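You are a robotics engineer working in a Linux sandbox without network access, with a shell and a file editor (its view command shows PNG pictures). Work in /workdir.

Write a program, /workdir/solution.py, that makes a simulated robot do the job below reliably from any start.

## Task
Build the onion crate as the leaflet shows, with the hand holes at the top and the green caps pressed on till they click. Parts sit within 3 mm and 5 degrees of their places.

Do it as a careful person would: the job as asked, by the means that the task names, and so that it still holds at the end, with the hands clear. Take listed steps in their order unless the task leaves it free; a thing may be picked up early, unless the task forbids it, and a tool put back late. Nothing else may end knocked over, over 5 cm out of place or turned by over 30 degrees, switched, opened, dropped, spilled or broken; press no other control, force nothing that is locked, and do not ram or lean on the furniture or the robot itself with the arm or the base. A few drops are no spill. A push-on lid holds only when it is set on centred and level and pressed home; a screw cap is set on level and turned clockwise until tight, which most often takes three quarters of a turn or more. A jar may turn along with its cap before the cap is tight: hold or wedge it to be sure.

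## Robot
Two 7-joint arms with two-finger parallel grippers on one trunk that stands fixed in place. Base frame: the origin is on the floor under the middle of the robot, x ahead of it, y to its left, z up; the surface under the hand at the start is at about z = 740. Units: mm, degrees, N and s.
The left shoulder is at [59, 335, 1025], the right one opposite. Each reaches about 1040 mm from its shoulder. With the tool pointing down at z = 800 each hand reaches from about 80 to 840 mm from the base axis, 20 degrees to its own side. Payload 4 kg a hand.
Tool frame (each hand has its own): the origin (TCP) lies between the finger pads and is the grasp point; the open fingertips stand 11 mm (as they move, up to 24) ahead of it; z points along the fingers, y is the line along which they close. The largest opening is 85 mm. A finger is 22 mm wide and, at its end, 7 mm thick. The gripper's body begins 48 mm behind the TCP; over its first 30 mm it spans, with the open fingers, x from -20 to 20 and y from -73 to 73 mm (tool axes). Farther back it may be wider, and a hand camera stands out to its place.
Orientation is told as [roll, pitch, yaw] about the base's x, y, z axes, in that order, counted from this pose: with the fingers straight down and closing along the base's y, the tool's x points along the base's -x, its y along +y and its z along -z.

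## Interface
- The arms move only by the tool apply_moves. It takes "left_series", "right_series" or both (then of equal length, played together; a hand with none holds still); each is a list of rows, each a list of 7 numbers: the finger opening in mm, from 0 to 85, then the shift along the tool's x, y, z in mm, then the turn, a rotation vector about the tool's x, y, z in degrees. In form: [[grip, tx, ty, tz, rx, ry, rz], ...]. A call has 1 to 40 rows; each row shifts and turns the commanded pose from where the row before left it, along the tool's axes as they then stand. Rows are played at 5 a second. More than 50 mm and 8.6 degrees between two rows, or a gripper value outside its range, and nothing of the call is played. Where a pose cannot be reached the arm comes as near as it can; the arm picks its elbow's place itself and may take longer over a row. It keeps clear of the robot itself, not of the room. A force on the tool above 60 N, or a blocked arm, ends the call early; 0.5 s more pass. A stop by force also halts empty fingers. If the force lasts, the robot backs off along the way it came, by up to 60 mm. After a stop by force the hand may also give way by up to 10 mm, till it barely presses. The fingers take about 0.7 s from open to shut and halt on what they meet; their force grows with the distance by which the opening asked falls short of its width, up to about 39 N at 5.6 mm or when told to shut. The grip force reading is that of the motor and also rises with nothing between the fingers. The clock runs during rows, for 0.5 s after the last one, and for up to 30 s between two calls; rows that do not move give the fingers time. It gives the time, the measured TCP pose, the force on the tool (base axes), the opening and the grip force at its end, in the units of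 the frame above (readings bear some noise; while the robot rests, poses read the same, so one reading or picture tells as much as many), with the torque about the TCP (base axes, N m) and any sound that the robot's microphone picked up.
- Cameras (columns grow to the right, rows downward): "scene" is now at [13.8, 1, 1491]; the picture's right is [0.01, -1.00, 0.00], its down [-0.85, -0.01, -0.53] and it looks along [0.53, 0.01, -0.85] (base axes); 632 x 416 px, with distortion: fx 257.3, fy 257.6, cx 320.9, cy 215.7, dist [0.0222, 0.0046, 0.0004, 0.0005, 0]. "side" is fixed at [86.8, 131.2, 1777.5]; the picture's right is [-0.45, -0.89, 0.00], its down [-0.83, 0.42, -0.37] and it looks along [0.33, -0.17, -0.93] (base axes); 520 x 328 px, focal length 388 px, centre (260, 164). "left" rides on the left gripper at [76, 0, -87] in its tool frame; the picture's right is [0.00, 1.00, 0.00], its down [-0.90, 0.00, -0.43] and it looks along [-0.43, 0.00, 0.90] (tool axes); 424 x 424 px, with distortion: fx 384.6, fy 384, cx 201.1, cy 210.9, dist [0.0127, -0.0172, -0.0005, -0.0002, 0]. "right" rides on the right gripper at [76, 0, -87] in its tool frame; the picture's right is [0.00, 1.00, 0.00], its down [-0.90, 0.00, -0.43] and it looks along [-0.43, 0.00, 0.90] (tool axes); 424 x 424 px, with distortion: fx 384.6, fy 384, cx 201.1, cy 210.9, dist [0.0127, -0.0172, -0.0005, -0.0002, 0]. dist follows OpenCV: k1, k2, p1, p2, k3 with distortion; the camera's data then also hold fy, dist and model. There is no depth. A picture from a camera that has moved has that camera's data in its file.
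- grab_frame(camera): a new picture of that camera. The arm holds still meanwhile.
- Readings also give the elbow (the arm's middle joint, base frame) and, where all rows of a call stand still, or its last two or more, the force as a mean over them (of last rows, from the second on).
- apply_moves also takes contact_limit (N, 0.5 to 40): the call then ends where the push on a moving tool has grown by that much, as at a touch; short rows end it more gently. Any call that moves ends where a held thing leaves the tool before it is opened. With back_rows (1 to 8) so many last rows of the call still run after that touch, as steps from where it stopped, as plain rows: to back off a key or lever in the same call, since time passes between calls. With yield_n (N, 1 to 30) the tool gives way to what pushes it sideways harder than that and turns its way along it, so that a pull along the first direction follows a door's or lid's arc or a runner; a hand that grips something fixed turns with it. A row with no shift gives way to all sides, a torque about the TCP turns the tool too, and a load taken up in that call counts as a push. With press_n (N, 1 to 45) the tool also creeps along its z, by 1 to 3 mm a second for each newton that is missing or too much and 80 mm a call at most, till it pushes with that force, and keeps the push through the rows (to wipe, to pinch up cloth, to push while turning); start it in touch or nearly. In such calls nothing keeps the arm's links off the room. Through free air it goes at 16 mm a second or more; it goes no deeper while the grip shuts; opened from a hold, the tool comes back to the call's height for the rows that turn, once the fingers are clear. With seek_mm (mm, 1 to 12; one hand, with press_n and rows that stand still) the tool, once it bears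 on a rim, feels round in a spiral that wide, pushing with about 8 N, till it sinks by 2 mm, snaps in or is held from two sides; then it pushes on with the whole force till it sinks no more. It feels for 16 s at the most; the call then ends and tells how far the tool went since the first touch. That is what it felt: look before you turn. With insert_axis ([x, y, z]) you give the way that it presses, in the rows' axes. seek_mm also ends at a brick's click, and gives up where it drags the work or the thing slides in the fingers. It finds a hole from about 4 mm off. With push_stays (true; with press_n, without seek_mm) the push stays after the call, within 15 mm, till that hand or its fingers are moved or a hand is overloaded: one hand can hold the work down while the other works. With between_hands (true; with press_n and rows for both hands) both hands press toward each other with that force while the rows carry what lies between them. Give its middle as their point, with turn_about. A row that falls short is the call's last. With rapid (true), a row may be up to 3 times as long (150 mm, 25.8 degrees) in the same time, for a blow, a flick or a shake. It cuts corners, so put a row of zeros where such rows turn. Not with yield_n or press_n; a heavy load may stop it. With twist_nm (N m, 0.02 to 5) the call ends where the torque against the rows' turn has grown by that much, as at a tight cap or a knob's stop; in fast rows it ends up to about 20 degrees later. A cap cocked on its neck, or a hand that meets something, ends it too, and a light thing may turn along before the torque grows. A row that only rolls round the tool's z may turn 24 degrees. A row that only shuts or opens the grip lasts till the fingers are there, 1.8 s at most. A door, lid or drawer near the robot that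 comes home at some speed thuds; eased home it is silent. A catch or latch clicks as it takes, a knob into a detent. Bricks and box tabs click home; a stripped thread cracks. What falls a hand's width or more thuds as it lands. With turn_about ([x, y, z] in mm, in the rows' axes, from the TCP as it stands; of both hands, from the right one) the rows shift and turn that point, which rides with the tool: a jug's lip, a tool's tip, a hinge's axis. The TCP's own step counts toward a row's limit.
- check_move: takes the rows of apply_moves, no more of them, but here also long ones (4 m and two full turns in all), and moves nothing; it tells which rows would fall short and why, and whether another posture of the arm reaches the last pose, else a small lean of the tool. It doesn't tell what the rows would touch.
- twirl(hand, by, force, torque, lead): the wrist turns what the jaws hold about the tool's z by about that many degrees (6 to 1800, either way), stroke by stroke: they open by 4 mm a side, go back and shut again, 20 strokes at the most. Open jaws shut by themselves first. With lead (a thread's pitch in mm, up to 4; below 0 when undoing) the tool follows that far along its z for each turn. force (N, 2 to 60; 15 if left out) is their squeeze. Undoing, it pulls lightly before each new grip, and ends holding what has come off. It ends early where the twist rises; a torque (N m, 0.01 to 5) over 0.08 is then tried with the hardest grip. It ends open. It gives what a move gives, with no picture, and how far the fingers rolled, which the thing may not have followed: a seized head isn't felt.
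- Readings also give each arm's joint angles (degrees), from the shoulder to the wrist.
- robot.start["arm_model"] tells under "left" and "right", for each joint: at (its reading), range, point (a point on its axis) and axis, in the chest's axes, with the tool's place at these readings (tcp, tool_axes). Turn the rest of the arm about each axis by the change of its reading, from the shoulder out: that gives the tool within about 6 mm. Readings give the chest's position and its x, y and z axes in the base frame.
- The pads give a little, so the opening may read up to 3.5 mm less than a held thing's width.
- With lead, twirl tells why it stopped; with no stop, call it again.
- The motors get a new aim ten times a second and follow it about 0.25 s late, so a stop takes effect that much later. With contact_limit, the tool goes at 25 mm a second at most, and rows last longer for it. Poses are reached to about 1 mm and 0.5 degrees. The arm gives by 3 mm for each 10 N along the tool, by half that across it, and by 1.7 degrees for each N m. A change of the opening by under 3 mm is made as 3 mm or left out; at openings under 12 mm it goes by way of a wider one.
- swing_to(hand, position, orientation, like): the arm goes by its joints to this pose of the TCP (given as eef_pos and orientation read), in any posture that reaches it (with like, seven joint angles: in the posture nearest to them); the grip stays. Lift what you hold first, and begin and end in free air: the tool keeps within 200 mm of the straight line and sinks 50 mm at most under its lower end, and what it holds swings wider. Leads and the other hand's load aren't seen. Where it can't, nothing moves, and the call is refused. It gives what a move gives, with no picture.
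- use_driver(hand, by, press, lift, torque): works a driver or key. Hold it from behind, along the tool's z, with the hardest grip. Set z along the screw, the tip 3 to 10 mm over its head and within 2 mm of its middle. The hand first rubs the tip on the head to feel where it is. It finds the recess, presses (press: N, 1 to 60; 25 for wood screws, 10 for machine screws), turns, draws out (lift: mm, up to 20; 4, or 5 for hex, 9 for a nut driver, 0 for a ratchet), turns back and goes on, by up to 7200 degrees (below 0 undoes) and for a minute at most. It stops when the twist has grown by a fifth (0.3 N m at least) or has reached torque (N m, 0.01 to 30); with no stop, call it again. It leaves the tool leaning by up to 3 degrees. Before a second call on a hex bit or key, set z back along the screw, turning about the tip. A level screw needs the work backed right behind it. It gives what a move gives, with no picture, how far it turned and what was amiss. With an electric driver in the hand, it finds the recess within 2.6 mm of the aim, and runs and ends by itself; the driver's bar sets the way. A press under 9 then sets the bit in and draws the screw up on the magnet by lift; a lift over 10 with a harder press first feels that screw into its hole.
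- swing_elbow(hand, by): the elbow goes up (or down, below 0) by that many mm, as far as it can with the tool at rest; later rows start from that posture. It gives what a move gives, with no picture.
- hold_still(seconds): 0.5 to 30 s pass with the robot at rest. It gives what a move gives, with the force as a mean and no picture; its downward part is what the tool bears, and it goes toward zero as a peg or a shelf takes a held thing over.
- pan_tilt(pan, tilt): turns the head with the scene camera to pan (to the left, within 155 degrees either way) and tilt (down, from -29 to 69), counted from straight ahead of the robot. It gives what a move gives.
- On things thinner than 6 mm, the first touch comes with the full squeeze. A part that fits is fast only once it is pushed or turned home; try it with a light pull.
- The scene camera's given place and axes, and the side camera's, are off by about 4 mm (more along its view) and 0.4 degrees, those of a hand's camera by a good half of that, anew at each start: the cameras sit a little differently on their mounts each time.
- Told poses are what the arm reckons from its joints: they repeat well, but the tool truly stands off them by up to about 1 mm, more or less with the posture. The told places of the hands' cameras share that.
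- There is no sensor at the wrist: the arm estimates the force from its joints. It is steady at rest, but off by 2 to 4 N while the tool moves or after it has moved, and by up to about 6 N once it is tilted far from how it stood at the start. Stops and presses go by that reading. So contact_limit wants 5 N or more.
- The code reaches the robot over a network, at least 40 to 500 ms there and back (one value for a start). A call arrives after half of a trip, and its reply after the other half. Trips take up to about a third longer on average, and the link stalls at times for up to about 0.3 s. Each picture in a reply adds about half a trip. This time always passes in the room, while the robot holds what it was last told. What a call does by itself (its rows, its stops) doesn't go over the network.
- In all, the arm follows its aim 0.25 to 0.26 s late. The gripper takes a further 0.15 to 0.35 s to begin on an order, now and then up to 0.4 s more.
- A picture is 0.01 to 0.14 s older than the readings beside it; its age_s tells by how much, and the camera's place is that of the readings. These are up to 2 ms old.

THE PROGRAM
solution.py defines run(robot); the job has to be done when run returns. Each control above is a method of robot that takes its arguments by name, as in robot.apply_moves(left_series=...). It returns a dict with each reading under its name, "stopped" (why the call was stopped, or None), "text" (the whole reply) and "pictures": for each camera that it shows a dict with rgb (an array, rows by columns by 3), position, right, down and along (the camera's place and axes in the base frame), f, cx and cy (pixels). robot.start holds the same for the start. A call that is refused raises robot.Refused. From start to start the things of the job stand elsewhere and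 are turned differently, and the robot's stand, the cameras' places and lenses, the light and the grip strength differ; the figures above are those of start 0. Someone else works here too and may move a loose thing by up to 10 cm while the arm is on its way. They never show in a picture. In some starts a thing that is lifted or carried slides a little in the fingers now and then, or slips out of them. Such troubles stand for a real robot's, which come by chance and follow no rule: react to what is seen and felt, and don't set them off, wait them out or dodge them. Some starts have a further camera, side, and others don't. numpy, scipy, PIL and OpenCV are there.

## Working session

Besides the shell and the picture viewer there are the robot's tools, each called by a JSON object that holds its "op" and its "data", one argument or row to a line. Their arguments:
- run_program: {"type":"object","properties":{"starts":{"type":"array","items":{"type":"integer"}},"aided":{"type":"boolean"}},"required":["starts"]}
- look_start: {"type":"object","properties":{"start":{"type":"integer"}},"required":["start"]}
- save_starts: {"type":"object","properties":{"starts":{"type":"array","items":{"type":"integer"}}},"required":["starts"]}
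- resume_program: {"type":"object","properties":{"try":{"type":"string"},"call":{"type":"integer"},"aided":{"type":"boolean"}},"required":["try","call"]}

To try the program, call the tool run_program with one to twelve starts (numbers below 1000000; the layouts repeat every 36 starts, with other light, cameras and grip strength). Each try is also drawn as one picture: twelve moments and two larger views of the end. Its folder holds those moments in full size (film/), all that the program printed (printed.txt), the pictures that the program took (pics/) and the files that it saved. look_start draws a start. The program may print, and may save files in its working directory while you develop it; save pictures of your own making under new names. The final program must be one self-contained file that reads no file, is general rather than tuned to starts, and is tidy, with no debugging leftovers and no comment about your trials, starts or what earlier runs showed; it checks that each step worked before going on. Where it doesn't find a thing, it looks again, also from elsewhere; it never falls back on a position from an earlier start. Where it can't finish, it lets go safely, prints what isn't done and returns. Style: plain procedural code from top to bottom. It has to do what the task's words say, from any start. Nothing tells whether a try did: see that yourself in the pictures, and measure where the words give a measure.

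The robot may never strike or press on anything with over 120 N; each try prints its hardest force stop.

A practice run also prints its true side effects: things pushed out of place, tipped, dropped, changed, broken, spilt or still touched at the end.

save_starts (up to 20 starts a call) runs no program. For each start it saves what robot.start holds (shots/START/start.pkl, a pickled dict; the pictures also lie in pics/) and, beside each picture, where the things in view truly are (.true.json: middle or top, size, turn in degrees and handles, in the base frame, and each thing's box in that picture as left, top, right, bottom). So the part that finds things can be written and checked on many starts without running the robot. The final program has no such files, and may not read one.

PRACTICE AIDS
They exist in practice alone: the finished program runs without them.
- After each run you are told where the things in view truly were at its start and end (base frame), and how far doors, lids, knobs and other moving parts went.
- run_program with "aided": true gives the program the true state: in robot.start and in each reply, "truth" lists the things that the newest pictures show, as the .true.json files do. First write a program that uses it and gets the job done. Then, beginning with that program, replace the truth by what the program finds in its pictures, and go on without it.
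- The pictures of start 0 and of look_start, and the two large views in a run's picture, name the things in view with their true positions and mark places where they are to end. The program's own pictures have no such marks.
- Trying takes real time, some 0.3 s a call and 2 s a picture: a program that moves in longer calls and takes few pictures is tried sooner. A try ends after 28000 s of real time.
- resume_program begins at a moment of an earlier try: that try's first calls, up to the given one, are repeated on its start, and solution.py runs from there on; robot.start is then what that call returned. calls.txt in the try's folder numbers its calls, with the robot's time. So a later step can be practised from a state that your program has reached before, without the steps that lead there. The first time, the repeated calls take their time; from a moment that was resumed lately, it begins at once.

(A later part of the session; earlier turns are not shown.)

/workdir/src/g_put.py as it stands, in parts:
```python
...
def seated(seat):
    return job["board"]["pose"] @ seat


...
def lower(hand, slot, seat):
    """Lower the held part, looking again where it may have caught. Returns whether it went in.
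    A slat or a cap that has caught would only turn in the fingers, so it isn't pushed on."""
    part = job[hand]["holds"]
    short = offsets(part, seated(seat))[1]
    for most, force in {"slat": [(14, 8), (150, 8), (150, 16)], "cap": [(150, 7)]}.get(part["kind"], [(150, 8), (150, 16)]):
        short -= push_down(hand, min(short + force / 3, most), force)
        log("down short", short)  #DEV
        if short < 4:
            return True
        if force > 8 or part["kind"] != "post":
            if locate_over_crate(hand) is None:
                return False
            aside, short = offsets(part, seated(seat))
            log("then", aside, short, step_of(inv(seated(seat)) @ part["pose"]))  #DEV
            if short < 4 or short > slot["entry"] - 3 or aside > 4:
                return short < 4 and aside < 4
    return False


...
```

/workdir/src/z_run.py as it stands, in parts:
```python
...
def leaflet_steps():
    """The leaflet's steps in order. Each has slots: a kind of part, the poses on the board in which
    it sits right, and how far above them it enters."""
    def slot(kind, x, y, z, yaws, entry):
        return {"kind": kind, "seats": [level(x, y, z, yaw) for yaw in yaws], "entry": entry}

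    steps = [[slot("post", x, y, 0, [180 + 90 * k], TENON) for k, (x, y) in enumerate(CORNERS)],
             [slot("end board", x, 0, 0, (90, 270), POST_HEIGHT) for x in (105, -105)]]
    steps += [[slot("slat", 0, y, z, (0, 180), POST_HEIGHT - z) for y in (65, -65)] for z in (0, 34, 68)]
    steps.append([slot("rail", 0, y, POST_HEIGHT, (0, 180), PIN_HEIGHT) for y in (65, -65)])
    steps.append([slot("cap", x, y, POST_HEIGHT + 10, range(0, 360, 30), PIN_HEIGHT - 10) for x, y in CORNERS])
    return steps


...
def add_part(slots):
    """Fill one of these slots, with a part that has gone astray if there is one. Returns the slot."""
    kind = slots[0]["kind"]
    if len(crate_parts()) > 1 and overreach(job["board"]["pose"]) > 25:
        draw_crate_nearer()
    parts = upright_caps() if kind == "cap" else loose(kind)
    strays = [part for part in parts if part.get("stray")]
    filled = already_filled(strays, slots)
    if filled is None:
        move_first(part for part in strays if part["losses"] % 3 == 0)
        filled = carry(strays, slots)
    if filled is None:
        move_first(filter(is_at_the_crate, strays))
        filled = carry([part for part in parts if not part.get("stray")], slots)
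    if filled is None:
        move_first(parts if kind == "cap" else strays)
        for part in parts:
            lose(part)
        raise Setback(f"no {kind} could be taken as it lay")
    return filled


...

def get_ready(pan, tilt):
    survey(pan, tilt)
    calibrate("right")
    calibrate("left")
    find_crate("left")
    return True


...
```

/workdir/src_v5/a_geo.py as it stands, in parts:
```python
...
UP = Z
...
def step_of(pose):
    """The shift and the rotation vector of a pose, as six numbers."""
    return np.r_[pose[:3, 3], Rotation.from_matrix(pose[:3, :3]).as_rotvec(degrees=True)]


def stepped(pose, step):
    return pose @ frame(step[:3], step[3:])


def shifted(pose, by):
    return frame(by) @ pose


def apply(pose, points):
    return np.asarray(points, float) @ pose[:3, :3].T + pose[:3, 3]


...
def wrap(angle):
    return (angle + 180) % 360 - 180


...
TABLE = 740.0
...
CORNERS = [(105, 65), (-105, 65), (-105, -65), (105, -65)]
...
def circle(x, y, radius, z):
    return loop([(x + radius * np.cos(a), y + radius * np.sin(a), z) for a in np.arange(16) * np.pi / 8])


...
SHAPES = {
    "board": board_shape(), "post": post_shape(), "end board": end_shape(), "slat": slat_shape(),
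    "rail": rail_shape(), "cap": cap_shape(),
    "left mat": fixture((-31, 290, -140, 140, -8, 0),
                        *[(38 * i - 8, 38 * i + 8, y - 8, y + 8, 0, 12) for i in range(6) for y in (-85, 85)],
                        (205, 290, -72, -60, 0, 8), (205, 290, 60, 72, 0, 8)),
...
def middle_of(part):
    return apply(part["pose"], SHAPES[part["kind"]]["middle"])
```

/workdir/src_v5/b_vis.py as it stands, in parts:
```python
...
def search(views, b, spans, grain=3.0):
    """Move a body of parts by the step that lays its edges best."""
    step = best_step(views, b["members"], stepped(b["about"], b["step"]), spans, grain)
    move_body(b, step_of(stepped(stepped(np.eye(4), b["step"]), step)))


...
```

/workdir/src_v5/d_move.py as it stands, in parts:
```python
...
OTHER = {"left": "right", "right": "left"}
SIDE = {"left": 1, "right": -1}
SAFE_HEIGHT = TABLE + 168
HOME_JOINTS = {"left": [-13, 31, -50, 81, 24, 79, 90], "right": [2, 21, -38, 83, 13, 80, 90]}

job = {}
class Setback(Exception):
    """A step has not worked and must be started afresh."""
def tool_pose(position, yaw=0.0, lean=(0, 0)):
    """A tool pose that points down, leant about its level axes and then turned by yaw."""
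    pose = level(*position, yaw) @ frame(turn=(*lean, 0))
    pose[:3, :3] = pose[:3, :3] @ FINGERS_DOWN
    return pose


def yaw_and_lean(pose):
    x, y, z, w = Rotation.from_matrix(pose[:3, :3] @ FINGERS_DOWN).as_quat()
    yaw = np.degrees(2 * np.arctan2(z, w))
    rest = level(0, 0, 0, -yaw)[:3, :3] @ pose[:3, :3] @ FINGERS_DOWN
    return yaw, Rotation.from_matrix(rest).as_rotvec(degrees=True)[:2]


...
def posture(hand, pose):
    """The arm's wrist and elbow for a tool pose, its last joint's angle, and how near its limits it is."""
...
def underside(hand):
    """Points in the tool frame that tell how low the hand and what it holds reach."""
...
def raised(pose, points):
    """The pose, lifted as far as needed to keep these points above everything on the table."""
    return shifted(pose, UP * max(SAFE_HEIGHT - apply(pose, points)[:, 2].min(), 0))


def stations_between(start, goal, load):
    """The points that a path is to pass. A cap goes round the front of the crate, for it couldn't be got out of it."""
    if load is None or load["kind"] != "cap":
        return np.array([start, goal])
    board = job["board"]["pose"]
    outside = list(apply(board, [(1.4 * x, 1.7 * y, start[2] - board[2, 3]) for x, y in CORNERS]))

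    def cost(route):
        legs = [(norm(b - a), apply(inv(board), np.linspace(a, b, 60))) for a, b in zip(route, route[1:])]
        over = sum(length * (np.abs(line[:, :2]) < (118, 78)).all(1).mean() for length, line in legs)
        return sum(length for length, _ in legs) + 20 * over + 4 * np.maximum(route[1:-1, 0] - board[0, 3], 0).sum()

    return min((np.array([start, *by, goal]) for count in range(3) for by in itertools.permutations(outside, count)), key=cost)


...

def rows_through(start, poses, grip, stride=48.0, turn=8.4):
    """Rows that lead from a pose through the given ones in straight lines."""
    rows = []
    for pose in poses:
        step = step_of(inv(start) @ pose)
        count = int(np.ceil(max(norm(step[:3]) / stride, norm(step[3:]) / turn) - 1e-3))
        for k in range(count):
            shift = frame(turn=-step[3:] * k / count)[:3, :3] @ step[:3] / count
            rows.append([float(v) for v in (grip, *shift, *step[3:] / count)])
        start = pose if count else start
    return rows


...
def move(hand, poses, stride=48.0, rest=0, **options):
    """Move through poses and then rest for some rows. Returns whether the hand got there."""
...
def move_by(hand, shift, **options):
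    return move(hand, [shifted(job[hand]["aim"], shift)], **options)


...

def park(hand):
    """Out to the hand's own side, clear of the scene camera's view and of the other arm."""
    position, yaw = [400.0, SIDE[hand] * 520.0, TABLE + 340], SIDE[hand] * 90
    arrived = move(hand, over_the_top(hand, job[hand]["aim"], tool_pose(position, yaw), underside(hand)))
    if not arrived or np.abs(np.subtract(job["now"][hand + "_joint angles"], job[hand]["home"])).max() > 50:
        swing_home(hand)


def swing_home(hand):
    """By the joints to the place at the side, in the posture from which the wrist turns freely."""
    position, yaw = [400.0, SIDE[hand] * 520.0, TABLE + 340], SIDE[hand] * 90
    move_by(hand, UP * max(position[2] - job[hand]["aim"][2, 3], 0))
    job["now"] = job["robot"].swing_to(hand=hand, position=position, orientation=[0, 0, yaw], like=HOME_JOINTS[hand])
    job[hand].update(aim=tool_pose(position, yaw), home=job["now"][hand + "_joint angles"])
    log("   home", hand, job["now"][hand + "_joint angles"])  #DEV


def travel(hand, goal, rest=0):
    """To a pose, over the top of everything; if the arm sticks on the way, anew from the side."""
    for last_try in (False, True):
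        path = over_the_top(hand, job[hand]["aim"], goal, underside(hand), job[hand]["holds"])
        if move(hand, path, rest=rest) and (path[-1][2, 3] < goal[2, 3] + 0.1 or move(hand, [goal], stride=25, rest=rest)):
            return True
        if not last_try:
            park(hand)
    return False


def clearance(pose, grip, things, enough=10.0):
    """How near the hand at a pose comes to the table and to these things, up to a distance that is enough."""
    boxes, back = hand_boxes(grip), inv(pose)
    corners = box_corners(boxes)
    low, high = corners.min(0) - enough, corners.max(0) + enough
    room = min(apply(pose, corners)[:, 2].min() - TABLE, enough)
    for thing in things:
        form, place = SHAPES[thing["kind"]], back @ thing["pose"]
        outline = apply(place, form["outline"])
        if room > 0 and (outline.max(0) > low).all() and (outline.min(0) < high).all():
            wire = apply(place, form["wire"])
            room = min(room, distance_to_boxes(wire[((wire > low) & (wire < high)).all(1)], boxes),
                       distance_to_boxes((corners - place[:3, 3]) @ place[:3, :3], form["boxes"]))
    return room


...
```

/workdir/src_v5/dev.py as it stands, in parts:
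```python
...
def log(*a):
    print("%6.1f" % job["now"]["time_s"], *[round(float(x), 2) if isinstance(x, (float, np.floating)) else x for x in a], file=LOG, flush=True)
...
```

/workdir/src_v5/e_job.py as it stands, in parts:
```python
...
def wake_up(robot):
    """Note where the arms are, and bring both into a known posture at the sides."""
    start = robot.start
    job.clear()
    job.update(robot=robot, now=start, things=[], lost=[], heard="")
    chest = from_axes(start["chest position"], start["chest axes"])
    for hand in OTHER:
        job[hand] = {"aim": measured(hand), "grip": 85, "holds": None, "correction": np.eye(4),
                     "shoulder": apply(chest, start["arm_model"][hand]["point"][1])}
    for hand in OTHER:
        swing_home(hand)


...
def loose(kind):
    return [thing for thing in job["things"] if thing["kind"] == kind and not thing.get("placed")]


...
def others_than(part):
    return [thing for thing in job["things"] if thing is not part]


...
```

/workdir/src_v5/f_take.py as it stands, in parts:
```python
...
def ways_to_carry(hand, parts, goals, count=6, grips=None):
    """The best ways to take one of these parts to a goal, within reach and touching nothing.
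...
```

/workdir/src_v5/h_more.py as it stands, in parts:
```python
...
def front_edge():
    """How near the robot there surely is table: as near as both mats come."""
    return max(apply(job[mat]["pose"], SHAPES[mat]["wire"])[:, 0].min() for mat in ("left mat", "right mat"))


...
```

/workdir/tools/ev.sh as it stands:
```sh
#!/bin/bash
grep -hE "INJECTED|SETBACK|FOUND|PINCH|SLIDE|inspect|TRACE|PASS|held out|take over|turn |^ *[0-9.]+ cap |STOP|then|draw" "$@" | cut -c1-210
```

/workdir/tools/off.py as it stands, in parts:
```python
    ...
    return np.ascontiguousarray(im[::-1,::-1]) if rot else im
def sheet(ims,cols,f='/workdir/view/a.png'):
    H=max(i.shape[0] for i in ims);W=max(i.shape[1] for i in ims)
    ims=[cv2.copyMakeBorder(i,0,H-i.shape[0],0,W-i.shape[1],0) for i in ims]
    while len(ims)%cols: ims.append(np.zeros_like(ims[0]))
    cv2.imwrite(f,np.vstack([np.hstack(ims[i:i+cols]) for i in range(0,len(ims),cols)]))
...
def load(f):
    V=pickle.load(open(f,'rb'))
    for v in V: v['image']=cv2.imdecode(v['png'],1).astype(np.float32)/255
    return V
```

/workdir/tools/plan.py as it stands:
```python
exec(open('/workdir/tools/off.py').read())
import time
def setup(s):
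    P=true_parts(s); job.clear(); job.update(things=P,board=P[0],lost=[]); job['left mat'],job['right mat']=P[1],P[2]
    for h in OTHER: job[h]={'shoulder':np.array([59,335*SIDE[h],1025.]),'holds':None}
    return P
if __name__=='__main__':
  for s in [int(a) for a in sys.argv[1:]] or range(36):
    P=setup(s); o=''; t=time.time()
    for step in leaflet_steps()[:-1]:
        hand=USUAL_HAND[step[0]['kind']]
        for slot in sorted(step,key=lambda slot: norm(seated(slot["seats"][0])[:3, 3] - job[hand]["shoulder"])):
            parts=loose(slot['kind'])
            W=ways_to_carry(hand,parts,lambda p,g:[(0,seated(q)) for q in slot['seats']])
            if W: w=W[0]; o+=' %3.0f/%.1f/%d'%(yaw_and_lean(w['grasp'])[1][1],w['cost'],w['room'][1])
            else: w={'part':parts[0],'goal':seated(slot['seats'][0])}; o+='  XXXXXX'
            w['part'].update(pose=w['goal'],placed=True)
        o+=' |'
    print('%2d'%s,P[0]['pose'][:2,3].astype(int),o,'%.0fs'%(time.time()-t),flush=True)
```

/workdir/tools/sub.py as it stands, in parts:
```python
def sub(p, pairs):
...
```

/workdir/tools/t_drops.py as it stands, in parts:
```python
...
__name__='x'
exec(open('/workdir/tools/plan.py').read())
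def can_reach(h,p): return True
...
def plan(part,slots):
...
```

```bash
cd /workdir; for s in 72 73 86 88 92 93 94; do echo == $s; tools/ev.sh runs/025_start$s/log.txt | grep -vE " then | draw" | head -24; done; grep -h -B12 -A6 "found no way" runs/025_start93/log.txt | cut -c1-200
```

```text
== 72
 672.4 cap [ 386.57 -349.85  758.28] tilt 0.0 [0. 0. 1.] 0.82
 695.7    STOP stopped in row 9 (right hand): the held thing left the tool; the commanded pose is now the measured one
 695.7 SETBACK the cap slipped from the fingers 
 732.2 cap [ 327.73 -289.33  758.55] tilt 0.0 [ 0. -0.  1.] 0.83
 759.9    STOP stopped in row 13 (right hand): the held thing left the tool; the commanded pose is now the measured one
 759.9 SETBACK the cap slipped from the fingers 
 799.1 cap [ 441.69 -286.56  771.3 ] tilt 64.74 [-0.16  0.89  0.43] 0.88
 814.4 cap [ 442.02 -286.41  771.56] tilt 60.81 [-0.02  0.87  0.49] 0.8
 814.4 turn right 2.73 (2.6, 6) leans [  0. -15.] [-0.   33.81] to [ 441.23 -320.41  767.36] [0.   0.21 0.98]
 857.6 cap [ 441.08 -320.15  776.73] tilt 0.0 [-0. -0.  1.] 0.81
 922.7 cap [ 484.22 -217.18  758.65] tilt 0.0 [0. 0. 1.] 0.84
1003.0 cap [ 378.35 -130.72  758.34] tilt 0.0 [ 0. -0.  1.] 0.66
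1220.9 SETBACK no cap could be taken as it lay 
1407.9 SETBACK no cap could be taken as it lay 
1591.5 SETBACK no cap could be taken as it lay 
1777.8 SETBACK no cap could be taken as it lay 
1961.5 SETBACK no cap could be taken as it lay 
2145.8 SETBACK no cap could be taken as it lay 
2330.3 SETBACK no cap could be taken as it lay 
2518.2 SETBACK no cap could be taken as it lay 
2695.2 SETBACK no cap could be taken as it lay 
2883.2 SETBACK no cap could be taken as it lay 
== 73
 667.3 cap [ 329.58 -355.67  758.96] tilt 0.0 [ 0. -0.  1.] 0.78
 755.5 cap [ 316.21 -287.02  759.2 ] tilt 0.0 [ 0. -0.  1.] 0.86
 768.6 SETBACK the cap is not where it was 
 800.1 cap [ 360.18 -322.83  759.36] tilt 0.0 [-0. -0.  1.] 0.81
 814.3 cap [ 360.22 -322.32  758.91] tilt 0.0 [0. 0. 1.] 0.84
 893.7 cap [ 342.78 -160.07  758.94] tilt 0.0 [-0.  0.  1.] 0.76
 978.5 cap [ 494.46 -136.64  759.12] tilt 0.0 [0. 0. 1.] 0.67
1073.6 inspect [('s', 0.76, 65), ('s', 0.88, 139), ('s', 0.69, 124), ('s', 0.86, 255), ('s', 0.56, 201), ('s', 0.85, 70), ('r', 0.91, 816), ('r', 0.93, 671), ('p', 0.77, 132), ('p', 0.76, 142), ('p', 0.71, 137)
== 86
 732.4 cap [ 360.6  -413.39  751.34] tilt 0.0 [-0.  0.  1.] 0.86
 758.4    STOP stopped in row 13 (right hand): the held thing left the tool; the commanded pose is now the measured one
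 758.4 SETBACK the cap slipped from the fingers 
 798.8 cap [ 506.26 -289.96  759.11] tilt 0.0 [0. 0. 1.] 0.87
 893.3 cap [ 373.38 -251.55  758.78] tilt 0.0 [-0.  0.  1.] 0.91
 988.1 cap [ 508.78 -159.81  758.77] tilt 0.0 [ 0. -0.  1.] 0.86
1106.4 cap [ 350.87 -373.81  760.19] tilt 112.47 [-0.56  0.74 -0.38] 0.79
1106.4 turn right 10.29 (1.4, 6) leans [-15.73 -48.92] [ 0.   39.18] to [ 463.31 -199.79  768.87] [-0.2   0.35  0.91]
1154.5 cap [ 463.67 -200.03  776.45] tilt 0.0 [0. 0. 1.] 0.95
1236.5 inspect [('s', 0.86, 99), ('s', 0.64, 149), ('s', 0.75, 180), ('s', 0.81, 260), ('s', 0.5, 208), ('s', 0.81, 77), ('r', 0.88, 725), ('r', 0.89, 910), ('p', 0.62, 164), ('p', 0.78, 152), ('p', 0.77, 138),
== 88
 459.6    STOP stopped in row 19 (left hand): the held thing left the tool; the commanded pose is now the measured one
 459.6 SETBACK the slat slipped from the fingers 
 496.3 FOUND slat [507.25  76.23 760.92] on board [-145.4   -23.01  -14.06   -2.02    2.13   92.22] None
 532.2 PASS right 5.64 (2.2, 0) [-93.27   0.    29.03] 7 taker 0.21 (4.0, 0) [ 2.07 -0.   29.46] [-0. 10.]
 567.0 PASS right 5.95 (2.2, 0) [-93.27   0.    29.03] 7 taker 0.76 (1.9, 0) [ 4.08  0.   30.24] [-0. 20.]
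 592.5 held out [-0.43  0.24  2.52  0.03 -0.21  0.07] 0.99 104 6.7
 598.7 take over [-0.11  1.16  1.56  0.56 -0.17  0.15] 0.9 246
1031.0 cap [ 410.7  -524.86  749.78] tilt 0.0 [0. 0. 1.] 0.73
1129.0 cap [ 390.17 -391.43  757.83] tilt 0.0 [0. 0. 1.] 0.88
1206.2 cap [ 425.19 -313.99  758.29] tilt 0.0 [0. 0. 1.] 0.84
1306.0 cap [ 461.12 -266.29  758.34] tilt 0.0 [0. 0. 1.] 0.84
1380.6 inspect [('s', 0.89, 115), ('s', 0.68, 144), ('s', 0.79, 178), ('s', 0.65, 202), ('s', 0.88, 57), ('r', 0.9, 636), ('r', 0.83, 819), ('p', 0.76, 131), ('p', 0.76, 144), ('p', 0.78, 147), ('p', 0.73, 143)
== 92
 735.2    STOP stopped in row 4 (left hand): the held thing left the tool; the commanded pose is now the measured one
 735.2 SETBACK the rail slipped from the fingers 
 777.4 FOUND rail [561.38 293.19 761.51] on board [-293.23  -21.54    0.52   15.48  -70.64 -140.8 ] None
 790.7 PASS right 7.61 (4.2, 13) [-40.09  25.98   5.  ] 10 taker 0.28 (3.3, 0) [ 2.54  0.   20.17] [ 0. 10.]
 809.4 held out [-0.25  1.5   0.23  0.07 -0.08  1.21] 0.88 83 10.1
 814.3 take over [-0.85 -3.32  4.38 -0.02  0.66 -0.64] 0.97 186
 894.3 cap [ 570.34 -431.99  758.76] tilt 0.0 [-0.  0.  1.] 0.81
 986.2 cap [ 422.06 -386.78  758.8 ] tilt 0.0 [0. 0. 1.] 0.85
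1056.6 cap [ 557.06 -333.4   758.03] tilt 0.0 [-0.  0.  1.] 0.77
1149.4 cap [ 474.59 -267.85  758.89] tilt 0.0 [ 0. -0.  1.] 0.86
1263.8 inspect [('s', 0.6, 71), ('s', 0.75, 123), ('s', 0.67, 92), ('s', 0.72, 245), ('s', 0.68, 179), ('s', 0.82, 64), ('r', 0.9, 873), ('p', 0.74, 122), ('p', 0.62, 140), ('p', 0.81, 129), ('p', 0.77, 118), (
== 93
 746.0 cap [ 385.1  -372.94  751.1 ] tilt 0.0 [ 0. -0.  1.] 0.84
 839.4 cap [ 295.68 -317.17  758.76] tilt 0.0 [0. 0. 1.] 0.71
 925.8 cap [ 341.1  -195.97  758.65] tilt 0.0 [0. 0. 1.] 0.86
1013.6 cap [ 449.08 -145.94  759.24] tilt 0.0 [0. 0. 1.] 0.89
1072.5 SETBACK it found no way there; nothing moved TRACE Traceback (most recent call last):
    return action(*arguments)
    return add_part(slots)
    return carry_directly(parts, slots) or carry_by_both_hands([part for part in parts if part["kind"] in WOODEN], slots)
    return put_in(hand, slots, slot, seat)
    return getattr(self.robot, name)(**k)
    return self._answer()
1132.3 cap [ 450.43 -147.81  758.35] tilt 0.0 [0. 0. 1.] 0.77
1201.2 inspect [('s', 0.66, 101), ('s', 0.67, 198), ('s', 0.71, 293), ('s', 0.82, 235), ('s', 0.51, 285), ('s', 0.59, 156), ('r', 0.83, 897), ('r', 0.86, 754), ('p', 0.65, 134), ('p', 0.61, 224), ('p', 0.65, 19
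== 94
 827.0 cap [ 450.78 -400.13  758.34] tilt 0.0 [-0.  0.  1.] 0.89
 898.9 cap [ 431.27 -276.88  758.32] tilt 0.0 [0. 0. 1.] 0.89
 914.0 SETBACK the cap is not where it was 
 952.1 cap [ 460.85 -229.3   758.54] tilt 0.0 [ 0. -0.  1.] 0.88
 970.3 cap [ 402.28 -235.99  758.22] tilt 0.0 [0. 0. 1.] 0.86
1041.6 cap [ 460.67 -229.22  758.41] tilt 0.0 [0. 0. 1.] 0.88
1150.4 cap [ 569.8  -444.09  758.56] tilt 0.0 [-0. -0.  1.] 0.79
1253.9 inspect [('s', 0.88, 117), ('s', 0.88, 57), ('s', 0.72, 90), ('s', 0.83, 235), ('s', 0.59, 179), ('s', 0.86, 63), ('r', 0.94, 718), ('r', 0.95, 628), ('p', 0.88, 126), ('p', 0.61, 150), ('p', 0.76, 109),
1057.1   off [-0.11  1.22 -0.41  0.34 -0.27 -0.19] 1.23
1060.4   crate [ 0.21  0.13 -0.11] 0.77 3 129 [ 3.6   0.28 -0.08]
1060.4   held [ 0.22  0.24  2.84  0.   -0.   -0.  ] f 0.69 29 None
1060.4   off [ 0.38  0.24  3.09  0.03  0.14 -0.15] 0.47
1064.7   push 20.73 7 stopped [  0.5   0.5 -14.3] [-1.0, 0.0, 0.3]
1064.7 down short 4.09
1064.7   crate [-0.03  0.02  0.02] 0.78 3 126 [ 3.75  0.24 -0.08]
1064.7   held [ 0.02 -0.06 -0.27 -0.   -0.    0.  ] f 0.69 29 None
1064.7 then 0.39 4.21 [-0.25  0.3   4.21  0.04  0.15 -0.26]
1067.0   crate [-0.63  0.39 -0.25] 0.76 3 129 [ 3.3   0.47 -0.07]
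1067.0   held [-0.01  0.04  0.14  0.    0.   -0.  ] f 0.68 29 None
1067.0   off [-1.14  0.6   2.28  0.    0.13 -0.04] 1.28
1072.5 SETBACK it found no way there; nothing moved TRACE Traceback (most recent call last):
  File "solution.py", line 2241, in persist
    return action(*arguments)
  File "solution.py", line 2211, in fill_a_slot
    return add_part(slots)
  File "solution.py", line 2186, in add_part
    filled = carry([part for part in parts if not part.get("stray")], slots)
--
    ~~~~~~~~~~^^^^^^
  File "solution.py", line 909, in swing_home
    job["now"] = job["robot"].swing_to(hand=hand, position=position, orientation=[0, 0, yaw], like=HOME_JOINTS[hand])
                 ~~~~~~~~~~~~~~~~~~~~~^^^^^^^^^^^^^^^^^^^^^^^^^^^^^^^^^^^^^^^^^^^^^^^^^^^^^^^^^^^^^^^^^^^^^^^^^^^^^^^
  File "solution.py", line 2309, in call
    return getattr(self.robot, name)(**k)
           ~~~~~~~~~~~~~~~~~~~~~~~~~^^^^^
    return self._answer()
           ~~~~~~~~~~~~^^
Refused: it found no way there; nothing moved

1088.7   push 174.55 7 stopped [   0.3   -1.2 -168.8] [0.3, -0.5, 0.0]
1102.8    home right [-29.8, 10.8, -0.1, 88.2, -0.3, 81.1, 119.5]
1106.2 board [-2.1   1.49  0.    0.   -0.   -0.08] 0.57 0.0 [487.65 107.95 758.     0.    -0.    -9.9 ]
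1108.9 board [-1.71  1.42  0.    0.   -0.   -0.05] 0.74 1.14 [488.03 107.82 758.     0.    -0.    -9.87]
1111.6 board [-0.18 -0.18  0.    0.   -0.   -0.03] 0.63 0.0 [487.82 107.67 758.     0.    -0.    -9.91]
```

View /workdir/runs/025_start72/film.png

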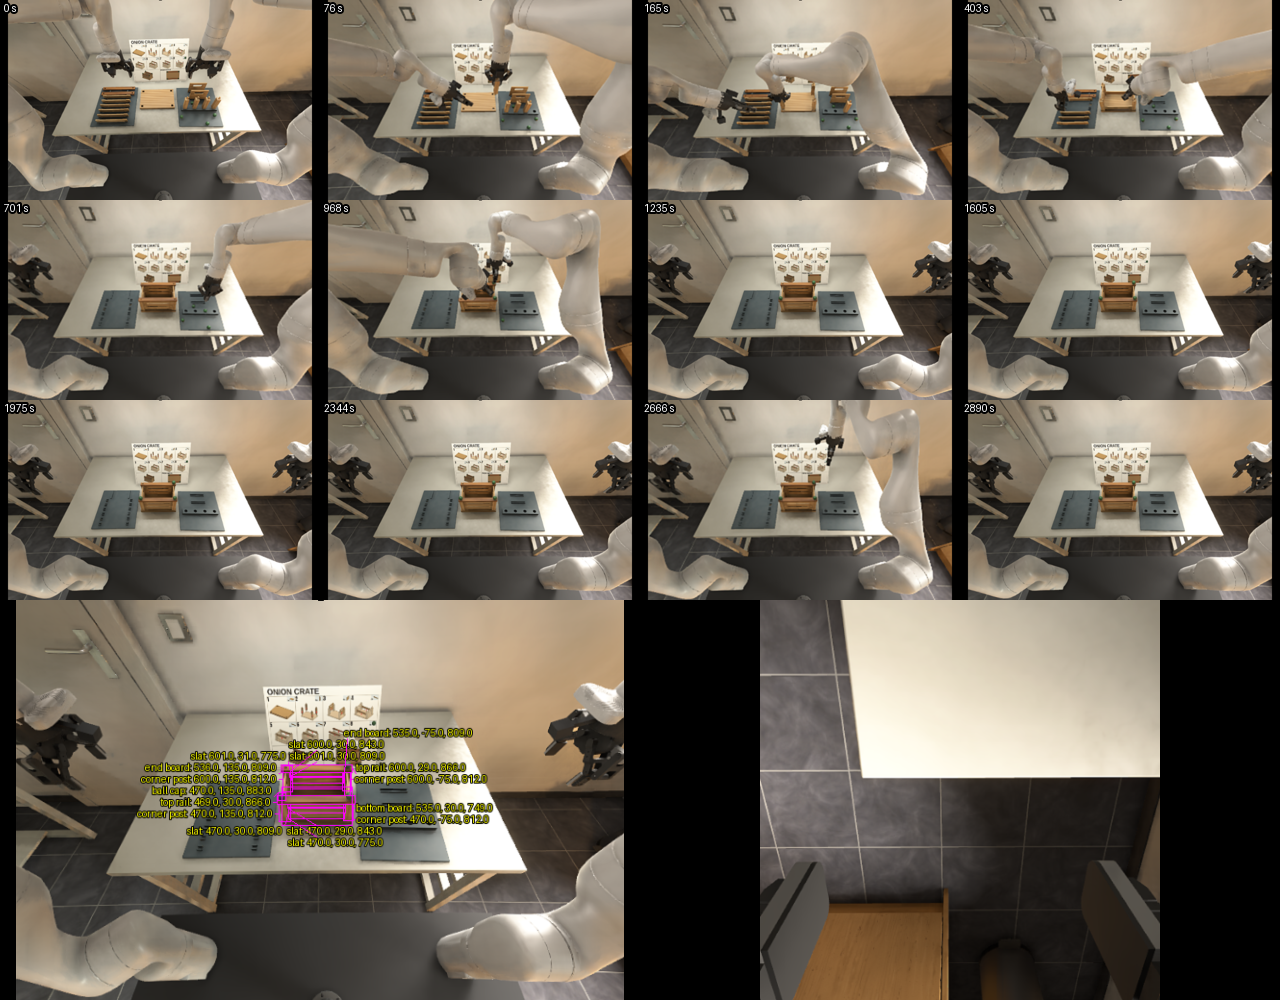

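```bash
cd /workdir && awk '$1>1013 && $1<1104' runs/025_start93/log.txt | grep -v '^  [A-Za-z]\|^    ' | cut -c1-180; grep -n -i "swing" runs/025_start93/calls.txt | cut -c1-200; python3 - <<'E'
import glob,re,numpy as np
v=[]
for f in sorted(glob.glob('/workdir/runs/02[345]_*/log.txt')):
    L=open(f).read().split('\n')
    for i,l in enumerate(L):
        if re.search(r'push [\d.]+ 7 ',l) and 'down short' in L[i+1]: v.append(float(L[i+1].split()[-1]))
print(np.sort(v).round(1))
E
grep -h "  home" runs/02[45]_*/log.txt | awk '{print $2,$3}' | sort | uniq -c
```

```text
1013.6    resync right [-0.93  0.99  4.82 -0.57 -0.4   0.09]
1013.6    view right 315 3 84
1013.6    green [5. 5. 0.] 3.13
1013.6    hole 0.01 [ 0.04  1.   -0.05]
1013.6    outline 0.62
1013.6 cap [ 449.08 -145.94  759.24] tilt 0.0 [0. 0. 1.] 0.89
1013.6 WAY right cap 0.82 room (1.2, 0) grasp [ 5.19  1.39 27.56] [  0. -20.] rolls -18 124
1026.3    check right 9 row 5, 6, 7 (row 5: joint 4 at its end (1 is at the shoulder); short by 20.0 mm and 7.0 degrees; another postu
1026.3 WAY right cap 0.82 room (1.2, 0) grasp [ 5.19 -1.39 27.56] [ -0. -20.] rolls -37 124
1030.3    check right 10 row 5, 6, 7, 8 (row 5: joint 3, 6 at its end (1 is at the shoulder); short by 42.0 mm and 17.0 degrees; anothe
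1030.3 WAY right cap 0.82 room (1.2, 0) grasp [ 4.66 -2.69 27.56] [ 0. 20.] rolls 132 -38
1040.0 take cap [ 0.02 -0.41 -0.    0.   -0.    0.  ] found 0.92 39 lag [-0.42 -0.05 -0.44] None
1045.8 gripped True 23.7 [0.4, -1.1, -1.2]
1045.8    in fingers [-0.32 -0.12  0.12  0.1  -0.26 -0.15] 0.89
1052.6   crate [ 0.61  0.08 -0.12] 0.79 3 254 [ 4.11  0.4  -0.02]
1052.6   held [ 0.06  0.13  0.62  0.   -0.   -0.  ] f 0.89 27 None
1052.6   off [-0.3  -2.32 31.99  0.02  0.12  0.36] 2.34
1057.1   crate [-0.93 -0.03  0.02] 0.76 3 129 [ 3.29  0.27 -0.07]
1057.1   held [-0.1  -0.11 -0.22 -0.    0.    0.  ] f 1.0 27 None
1057.1   off [-0.11  1.22 -0.41  0.34 -0.27 -0.19] 1.23
1060.4   crate [ 0.21  0.13 -0.11] 0.77 3 129 [ 3.6   0.28 -0.08]
1060.4   held [ 0.22  0.24  2.84  0.   -0.   -0.  ] f 0.69 29 None
1060.4   off [ 0.38  0.24  3.09  0.03  0.14 -0.15] 0.47
1064.7   push 20.73 7 stopped [  0.5   0.5 -14.3] [-1.0, 0.0, 0.3]
1064.7 down short 4.09
1064.7   crate [-0.03  0.02  0.02] 0.78 3 126 [ 3.75  0.24 -0.08]
1064.7   held [ 0.02 -0.06 -0.27 -0.   -0.    0.  ] f 0.69 29 None
1064.7 then 0.39 4.21 [-0.25  0.3   4.21  0.04  0.15 -0.26]
1067.0   crate [-0.63  0.39 -0.25] 0.76 3 129 [ 3.3   0.47 -0.07]
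1067.0   held [-0.01  0.04  0.14  0.    0.   -0.  ] f 0.68 29 None
1067.0   off [-1.14  0.6   2.28  0.    0.13 -0.04] 1.28
1072.5 SETBACK it found no way there; nothing moved TRACE Traceback (most recent call last):
1088.7   push 174.55 7 stopped [   0.3   -1.2 -168.8] [0.3, -0.5, 0.0]
1102.8    home right [-29.8, 10.8, -0.1, 88.2, -0.3, 81.1, 119.5]
2:2 15.3 s swing_to
4:4 19.6 s swing_to
555:555 821.9 s swing_to
715:715 1102.8 s swing_to
783:783 1210.7 s swing_to
[-0.9 -0.8 -0.8 -0.7 -0.6 -0.6 -0.4 -0.4 -0.3 -0.2 -0.2 -0.2 -0.2 -0.1
 -0.1 -0.1 -0.1 -0.1 -0.1  0.   0.   0.   0.1  0.1  0.1  0.1  0.1  0.1
  0.2  0.2  0.2  0.2  0.2  0.2  0.2  0.3  0.3  0.3  0.3  0.3  0.3  0.3
  0.3  0.3  0.3  0.3  0.4  0.4  0.4  0.4  0.4  0.4  0.4  0.4  0.5  0.5
  0.5  0.5  0.5  0.5  0.5  0.5  0.6  0.6  0.6  0.6  0.6  0.7  0.7  0.7
  0.7  0.7  0.7  0.7  0.7  0.7  0.8  0.8  0.8  0.9  0.9  0.9  1.   1.
  1.   1.   1.   1.1  1.1  1.1  1.1  1.1  1.2  1.2  1.2  1.2  1.2  1.3
  1.3  1.3  1.5  1.7  1.8  1.9  2.1  2.1  2.6  2.7  3.2  3.4  4.1  8.2
  8.4  8.5  9.   9.2  9.4  9.5 10.2 11.1]
     47 home left
     45 home right
```

```bash
cd /workdir && awk '$1>1030 && $1<1075' <(sed 's/^ *[0-9]*[: ]*//' runs/025_start93/calls.txt) | head -5; grep -n "" runs/025_start93/calls.txt | sed -n '672,705p' | cut -c1-260
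```

```text
1030.3 s apply_moves
1030.5 s check_move
1035.5 s apply_moves
1035.8 s check_move
1038.0 s apply_moves
672:672 1020.5 s check_move
673:673 1026.3 s apply_moves
674:674 1026.5 s check_move
675:675 1027.9 s apply_moves
676:676 1028.5 s check_move
677:677 1030.3 s apply_moves
678:678 1030.5 s check_move
679:679 1035.5 s apply_moves
680:680 1035.8 s check_move
681:681 1038.0 s apply_moves
682:682 1038.2 s check_move
683:683 1040.0 s apply_moves
684:684 1040.1 s grab_frame
685:685 1041.7 s apply_moves
686:686 1044.0 s apply_moves
687:687 1045.8 s apply_moves
688:688 1045.9 s grab_frame
689:689 1047.3 s apply_moves
690:690 1052.6 s apply_moves
691:691 1052.7 s grab_frame
692:692 1052.9 s grab_frame
693:693 1054.8 s apply_moves
694:694 1057.1 s apply_moves
695:695 1057.2 s grab_frame
696:696 1057.5 s grab_frame
697:697 1059.2 s apply_moves
698:698 1060.4 s apply_moves
699:699 1060.5 s grab_frame
700:700 1060.8 s grab_frame
701:701 1064.7 s apply_moves
702:702 1064.8 s grab_frame
703:703 1065.0 s grab_frame
704:704 1067.0 s apply_moves
705:705 1067.2 s grab_frame
```

```bash
cd /workdir && cp -r src src_v6 && cat > /tmp/e.py <<'E'
exec(open('tools/sub.py').read())
sub('d_move.py',[
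('''SAFE_HEIGHT = TABLE + 168
''','''SAFE_HEIGHT = TABLE + 168
LOW_HEIGHT = TABLE + 42
'''),
(('def stations_between(','def rows_through('),'''def cap_route(start, goal):
    """The points that a carried cap is to pass: in from the table's edge, then round the front of the crate.
    It could be got back neither from the floor nor out of the crate."""
    board = job["board"]["pose"]
    outside = list(apply(board, [(1.4 * x, 1.7 * y, start[2] - board[2, 3]) for x, y in CORNERS]))
    x, y = front_edge() + 200, min(point[1] for point in outside)
    first = [start]
    if start[0] < x - 40 and start[1] < y < goal[1]:
        first += [(start[0], min(start[1], y - 100), start[2]), (x, y - 100, start[2])]

    def cost(route):
        legs = [(norm(b - a), apply(inv(board), np.linspace(a, b, 60))) for a, b in zip(route, route[1:])]
        over = sum(length * (np.abs(line[:, :2]) < (118, 78)).all(1).mean() for length, line in legs)
        return sum(length for length, _ in legs) + 20 * over + 4 * np.maximum(route[1:-1, 0] - board[0, 3], 0).sum()

    return min((np.array([*first, *by, goal]) for count in range(4) for by in itertools.permutations(outside, count)), key=cost)


def kept_low(path, start, points, cap):
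    """The path, no higher than its start for as long as there is room: a cap that falls from high up rolls far."""
    floor = max(LOW_HEIGHT, apply(start, points)[:, 2].min())
    low = [shifted(pose, UP * min(floor - apply(pose, points)[:, 2].min(), 0)) for pose in path]
    room = max(clearance(low[0], 26, others_than(cap), 16) - 1, 8)
    for k, (a, b) in enumerate(zip(low, low[1:])):
        if any(clearance(stepped(a, t / 3 * step_of(inv(a) @ b)), 26, others_than(cap), room) < room for t in (1, 2, 3)):
            return low[:k + 1] + path[k:]
    return low


def over_the_top(hand, start, goal, points, load=None):
    """Poses from start to goal at a safe height, turning the way round that the wrist allows."""
    is_cap = load is not None and load["kind"] == "cap"
    a, b = raised(start, points), raised(goal, points)
    (yaw_a, lean_a), (yaw_b, lean_b) = yaw_and_lean(a), yaw_and_lean(b)
    stations = cap_route(a[:3, 3], b[:3, 3]) if is_cap else np.array([a[:3, 3], b[:3, 3]])
    along = np.r_[0, np.cumsum(norm(np.diff(stations, axis=0), axis=1) + 1e-6)]
    short = wrap(yaw_b - yaw_a)
    paths = []
    for turn in (short, short - np.copysign(360, short)):
        count = int(max(along[-1] / 45, np.hypot(turn, norm(lean_b - lean_a)) / 8)) + 1
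        paths.append([raised(tool_pose([np.interp(t * along[-1], along, column) for column in stations.T], yaw_a + t * turn,
                                       lean_a + t * (lean_b - lean_a)), points) for t in np.linspace(0, 1, count + 1)])
    jumps = [np.abs(np.diff([posture(hand, pose)["roll"] for pose in path])).max() > 180 for path in paths]
    path = paths[int(jumps[0] and not jumps[1])]
    return kept_low(path, start, points, load) if is_cap else path


'''),
(('def park(','def clearance('),'''def park(hand):
    """Out to the hand's own side, clear of the scene camera's view and of the other arm."""
    arrived = move(hand, over_the_top(hand, job[hand]["aim"], tool_pose(*AT_THE_SIDE[hand]), underside(hand)))
    at_ease = np.abs(np.subtract(job["now"][hand + "_joint angles"], job[hand]["home"])).max() < 50
    if not (arrived and at_ease or swing_home(hand) or arrived):
        raise Setback(f"the {hand} arm did not get to the side")


def swing_home(hand):
    """By the joints to the side, in the posture from which the wrist turns freely. Returns whether there was a way."""
    position, yaw = AT_THE_SIDE[hand]
    for height in (position[2], position[2] + 120):
        move_by(hand, UP * max(height - job[hand]["aim"][2, 3], 0))
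        try:
            job["now"] = job["robot"].swing_to(hand=hand, position=position, orientation=[0, 0, yaw], like=HOME_JOINTS[hand])
        except job["robot"].Refused:
            log("   NO SWING", hand, job["now"][hand + "_joint angles"])  #DEV
            continue
        job[hand].update(aim=tool_pose(position, yaw), home=job["now"][hand + "_joint angles"])
        log("   home", hand, job["now"][hand + "_joint angles"])  #DEV
        return True
    return False


def travel(hand, goal, rest=0):
    """To a pose, over the top of everything; if the arm sticks on the way, anew from the side."""
    for last_try in (False, True):
        path = over_the_top(hand, job[hand]["aim"], goal, underside(hand), job[hand]["holds"])
        if move(hand, path, rest=rest) and (norm(path[-1] - goal) < 0.1 or move(hand, [goal], stride=25, rest=rest)):
            return True
        if not last_try:
            park(hand)
    return False


'''),
('''HOME_JOINTS = {''','''AT_THE_SIDE = {"left": ([400.0, 520.0, TABLE + 340], 90), "right": ([400.0, -520.0, TABLE + 340], -90)}
HOME_JOINTS = {'''),
])
sub('e_job.py',[
('''    """Note where the arms are, and bring both into a known posture at the sides."""''','''    """Note where the arms are."""'''),
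('''"correction": np.eye(4),
                     "shoulder": apply(chest, start["arm_model"][hand]["point"][1])}
    for hand in OTHER:
        swing_home(hand)
''','''"correction": np.eye(4),
                     "home": HOME_JOINTS[hand], "shoulder": apply(chest, start["arm_model"][hand]["point"][1])}
'''),
])
sub('z_run.py',[
('''def get_ready(pan, tilt):
''','''def get_ready(pan, tilt):
    """Clear the view, and find everything on the table."""
    for hand in OTHER:
        if not swing_home(hand):
            park(hand)
'''),
('''    strays = [part for part in parts if part.get("stray")]
''','''    if not parts:
        raise Setback(f"no {kind} was found")
    strays = [part for part in parts if part.get("stray")]
'''),
])
sub('g_put.py',[
('''        if short < 4:
            return True
        if force > 8''','''        if short < (6 if part["kind"] == "cap" else 4):
            return True
        if force > 8'''),
])
E
python3 /tmp/e.py && tools/build.sh dev && cat > /tmp/t3.py <<'E'
__name__='x'
exec(open('/workdir/tools/plan.py').read())
import matplotlib; matplotlib.use('Agg'); import matplotlib.pyplot as plt
fig,A=plt.subplots(2,4,figsize=(18,10))
for ax,s in zip(A.flat,(72,73,78,80,83,88,93,85)):
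    F=sorted(glob.glob('/workdir/runs/025_start%d/s*.pkl'%s))
    j,steps=next(js for js in (pickle.load(open(f,'rb')) for f in F) if js[1][0][0]['kind']=='cap'); job.clear(); job.update(j)
    for t in job['things']:
        w=apply(t['pose'],SHAPES[t['kind']]['wire']); ax.plot(-w[:,1],w[:,0],',',color='g' if t['kind']=='cap' else 'k')
    caps=sorted(loose('cap'),key=lambda c:middle_of(c)[1])
    for cap,slot in zip(caps,sorted(steps[0],key=lambda slot: norm(seated(slot["seats"][0])[:3, 3] - job['right']["shoulder"]))):
        W=ways_to_carry('right',[cap],lambda p,g:[(0,seated(q)) for q in slot['seats']])
        if not W: print(s,'no way'); continue
        w=W[0]; t=time.time(); P=over_the_top('right',w['pick'],w['goal']@w['grasp'],w['points'],cap); t=time.time()-t
        fine=[stepped(a,u*step_of(inv(a)@b)) for a,b in zip(P,P[1:]) for u in np.linspace(0,1,8)]
        print(s,len(P),'%.2fs'%t,'min room %.1f'%min(clearance(p,24,others_than(cap),40) for p in fine),'strain %.2f'%max(posture('right',p)['strain'] for p in P))
        Q=np.array([p[:3,3] for p in P]); l,=ax.plot(-Q[:,1],Q[:,0],'-'); lo=Q[:,2]<880
        ax.plot(-Q[lo,1],Q[lo,0],'o',mfc='none',color=l.get_color()); ax.plot(-Q[~lo,1],Q[~lo,0],'.',color=l.get_color())
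        cap.update(pose=w['goal'],placed=True)
    b=job['board']['pose']; ax.set_aspect('equal'); ax.set_xlim(-b[1,3]-220,-b[1,3]+520); ax.set_ylim(front_edge()-60,front_edge()+480); ax.set_title(s)
plt.tight_layout(); plt.savefig('/workdir/view/a.png',dpi=75)
E
python3 /tmp/t3.py
```

```text
2371 solution.pyTraceback (most recent call last):
  File "/tmp/t3.py", line 3, in <module>
    import matplotlib; matplotlib.use('Agg'); import matplotlib.pyplot as plt
    ^^^^^^^^^^^^^^^^^
ModuleNotFoundError: No module named 'matplotlib'
```

View /workdir/view/a.png

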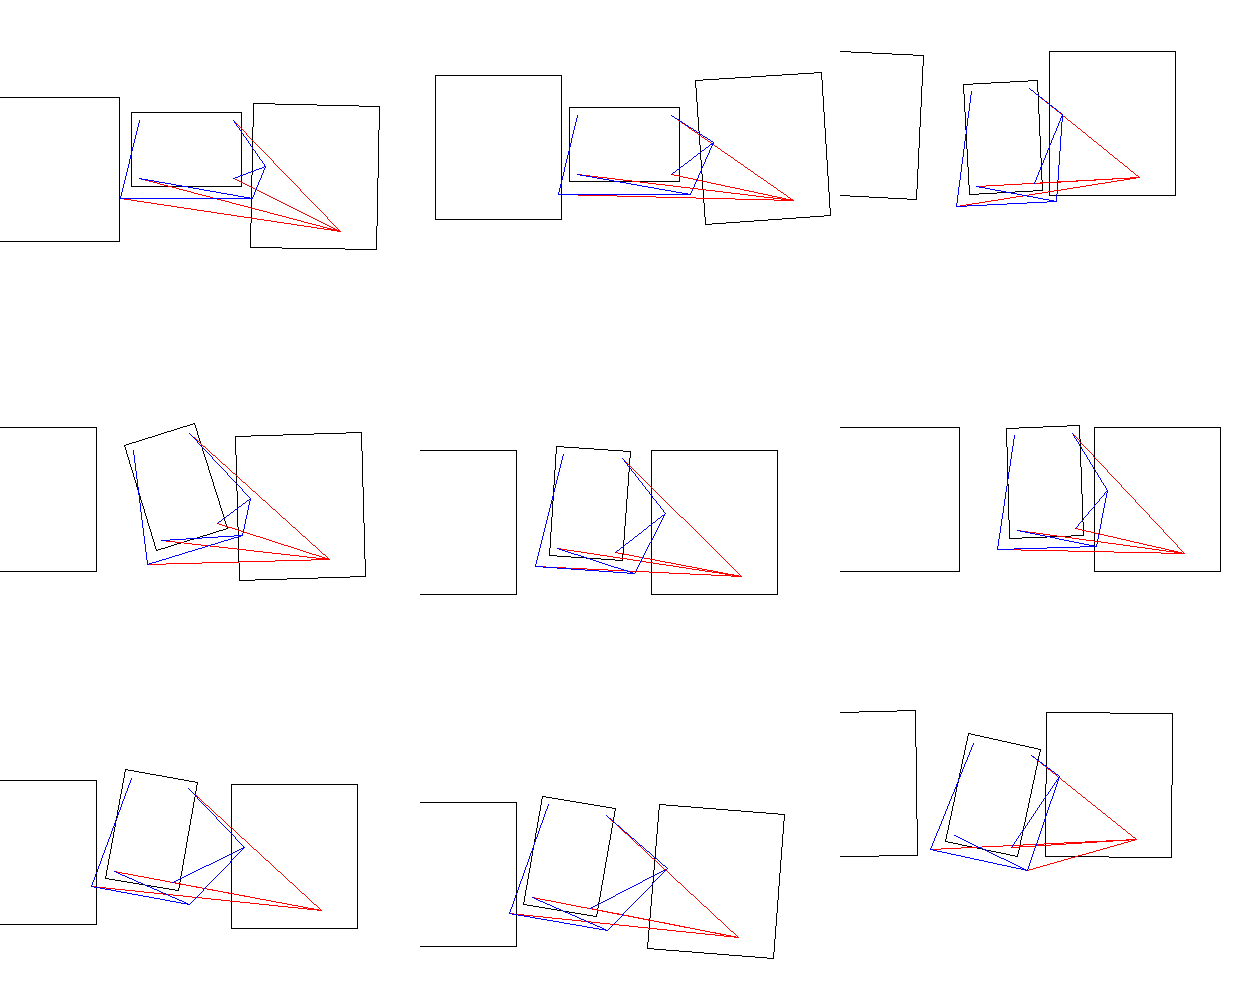

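```bash
cd /workdir && cat > tools/t_route.py <<'E'
__name__='x'
exec(open('/workdir/tools/plan.py').read())
ims=[]
for s in (72,73,78,80,83,88,93,85,86):
    F=sorted(glob.glob('/workdir/runs/025_start%d/s*.pkl'%s))
    j,steps=next(js for js in (pickle.load(open(f,'rb')) for f in F) if js[1][0][0]['kind']=='cap'); job.clear(); job.update(j)
    im=np.full((330,470,3),255,np.uint8); b=job['board']['pose']; fe=front_edge()
    px=lambda p:(int((b[1,3]+220-p[1])*0.63),int(330-(p[0]-fe+60)*0.63))
    for t in job['things']:
        if t['kind'] in('slat','end board'): continue
        for p in apply(t['pose'],SHAPES[t['kind']]['wire']): cv2.circle(im,px(p),0,(0,160,0) if t['kind']=='cap' else (120,120,120))
    caps=sorted(loose('cap'),key=lambda c:middle_of(c)[1])
    for col,cap,slot in zip([(0,0,255),(255,0,0),(200,0,200),(0,140,255)],caps,sorted(steps[0],key=lambda slot: norm(seated(slot["seats"][0])[:3, 3] - job['right']["shoulder"]))):
        W=ways_to_carry('right',[cap],lambda p,g:[(0,seated(q)) for q in slot['seats']])
        if not W: print(s,'no way'); continue
        w=W[0]; t=time.time(); P=over_the_top('right',w['pick'],w['goal']@w['grasp'],w['points'],cap); t=time.time()-t
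        fine=[stepped(a,u*step_of(inv(a)@b)) for a,b in zip(P,P[1:]) for u in np.linspace(0,1,8)]
        Q=np.array([p[:3,3] for p in P]); 
        print(s,len(P),'low',(Q[:,2]<880).sum(),'%.2fs'%t,'min room %.1f'%min(clearance(p,24,others_than(cap),40) for p in fine),'strain %.2f'%max(posture('right',p)['strain'] for p in P))
        for p,q in zip(Q,Q[1:]): cv2.line(im,px(p),px(q),col,1 if q[2]<880 else 2)
        for p in Q: cv2.circle(im,px(p),3 if p[2]<880 else 1,col,1)
        cap.update(pose=w['goal'],placed=True)
    cv2.putText(im,str(s),(3,14),0,0.5,(0,0,0)); ims.append(im)
sheet(ims,3)
E
python3 tools/t_route.py
```

```text
72 14 low 10 0.04s min room 17.3 strain 0.00
72 14 low 9 0.04s min room 25.0 strain 0.00
72 13 low 2 0.02s min room 16.7 strain 0.00
72 24 low 9 0.05s min room 9.6 strain 0.31
73 13 low 10 0.04s min room 16.9 strain 0.00
73 13 low 8 0.04s min room 30.1 strain 0.00
73 18 low 1 0.02s min room 11.6 strain 0.00
73 18 low 2 0.03s min room 15.4 strain 0.72
78 13 low 10 0.05s min room 26.1 strain 0.00
78 19 low 9 0.05s min room 24.8 strain 0.03
78 22 low 5 0.04s min room 12.2 strain 0.00
78 25 low 10 0.06s min room 0.0 strain 0.59
80 11 low 7 0.03s min room 30.5 strain 0.00
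80 17 low 7 0.02s min room 30.5 strain 0.00
80 23 low 11 0.03s min room 19.1 strain 0.00
83 14 low 9 0.02s min room 23.8 strain 0.00
83 14 low 9 0.03s min room 32.5 strain 0.00
83 19 low 6 0.04s min room 18.1 strain 0.37
83 18 low 8 0.03s min room 29.8 strain 1.56
88 15 low 9 0.03s min room 31.1 strain 0.00
88 15 low 12 0.03s min room 22.2 strain 0.00
88 20 low 8 0.03s min room 15.6 strain 0.00
88 17 low 7 0.03s min room 13.3 strain 1.01
93 20 low 11 0.04s min room 17.6 strain 0.00
93 20 low 7 0.03s min room 24.3 strain 0.00
93 16 low 8 0.03s min room 25.0 strain 0.00
93 24 low 3 0.02s min room 28.2 strain 1.75
85 12 low 8 0.03s min room 32.3 strain 0.00
85 19 low 7 0.03s min room 16.7 strain 0.18
85 27 low 23 0.07s min room 16.6 strain 0.00
85 14 low 1 0.02s min room 1.8 strain 1.57
86 12 low 8 0.03s min room 18.0 strain 0.00
86 13 low 3 0.02s min room 32.5 strain 0.00
86 18 low 9 0.04s min room 18.8 strain 0.00
86 18 low 1 0.02s min room 0.6 strain 0.92
```

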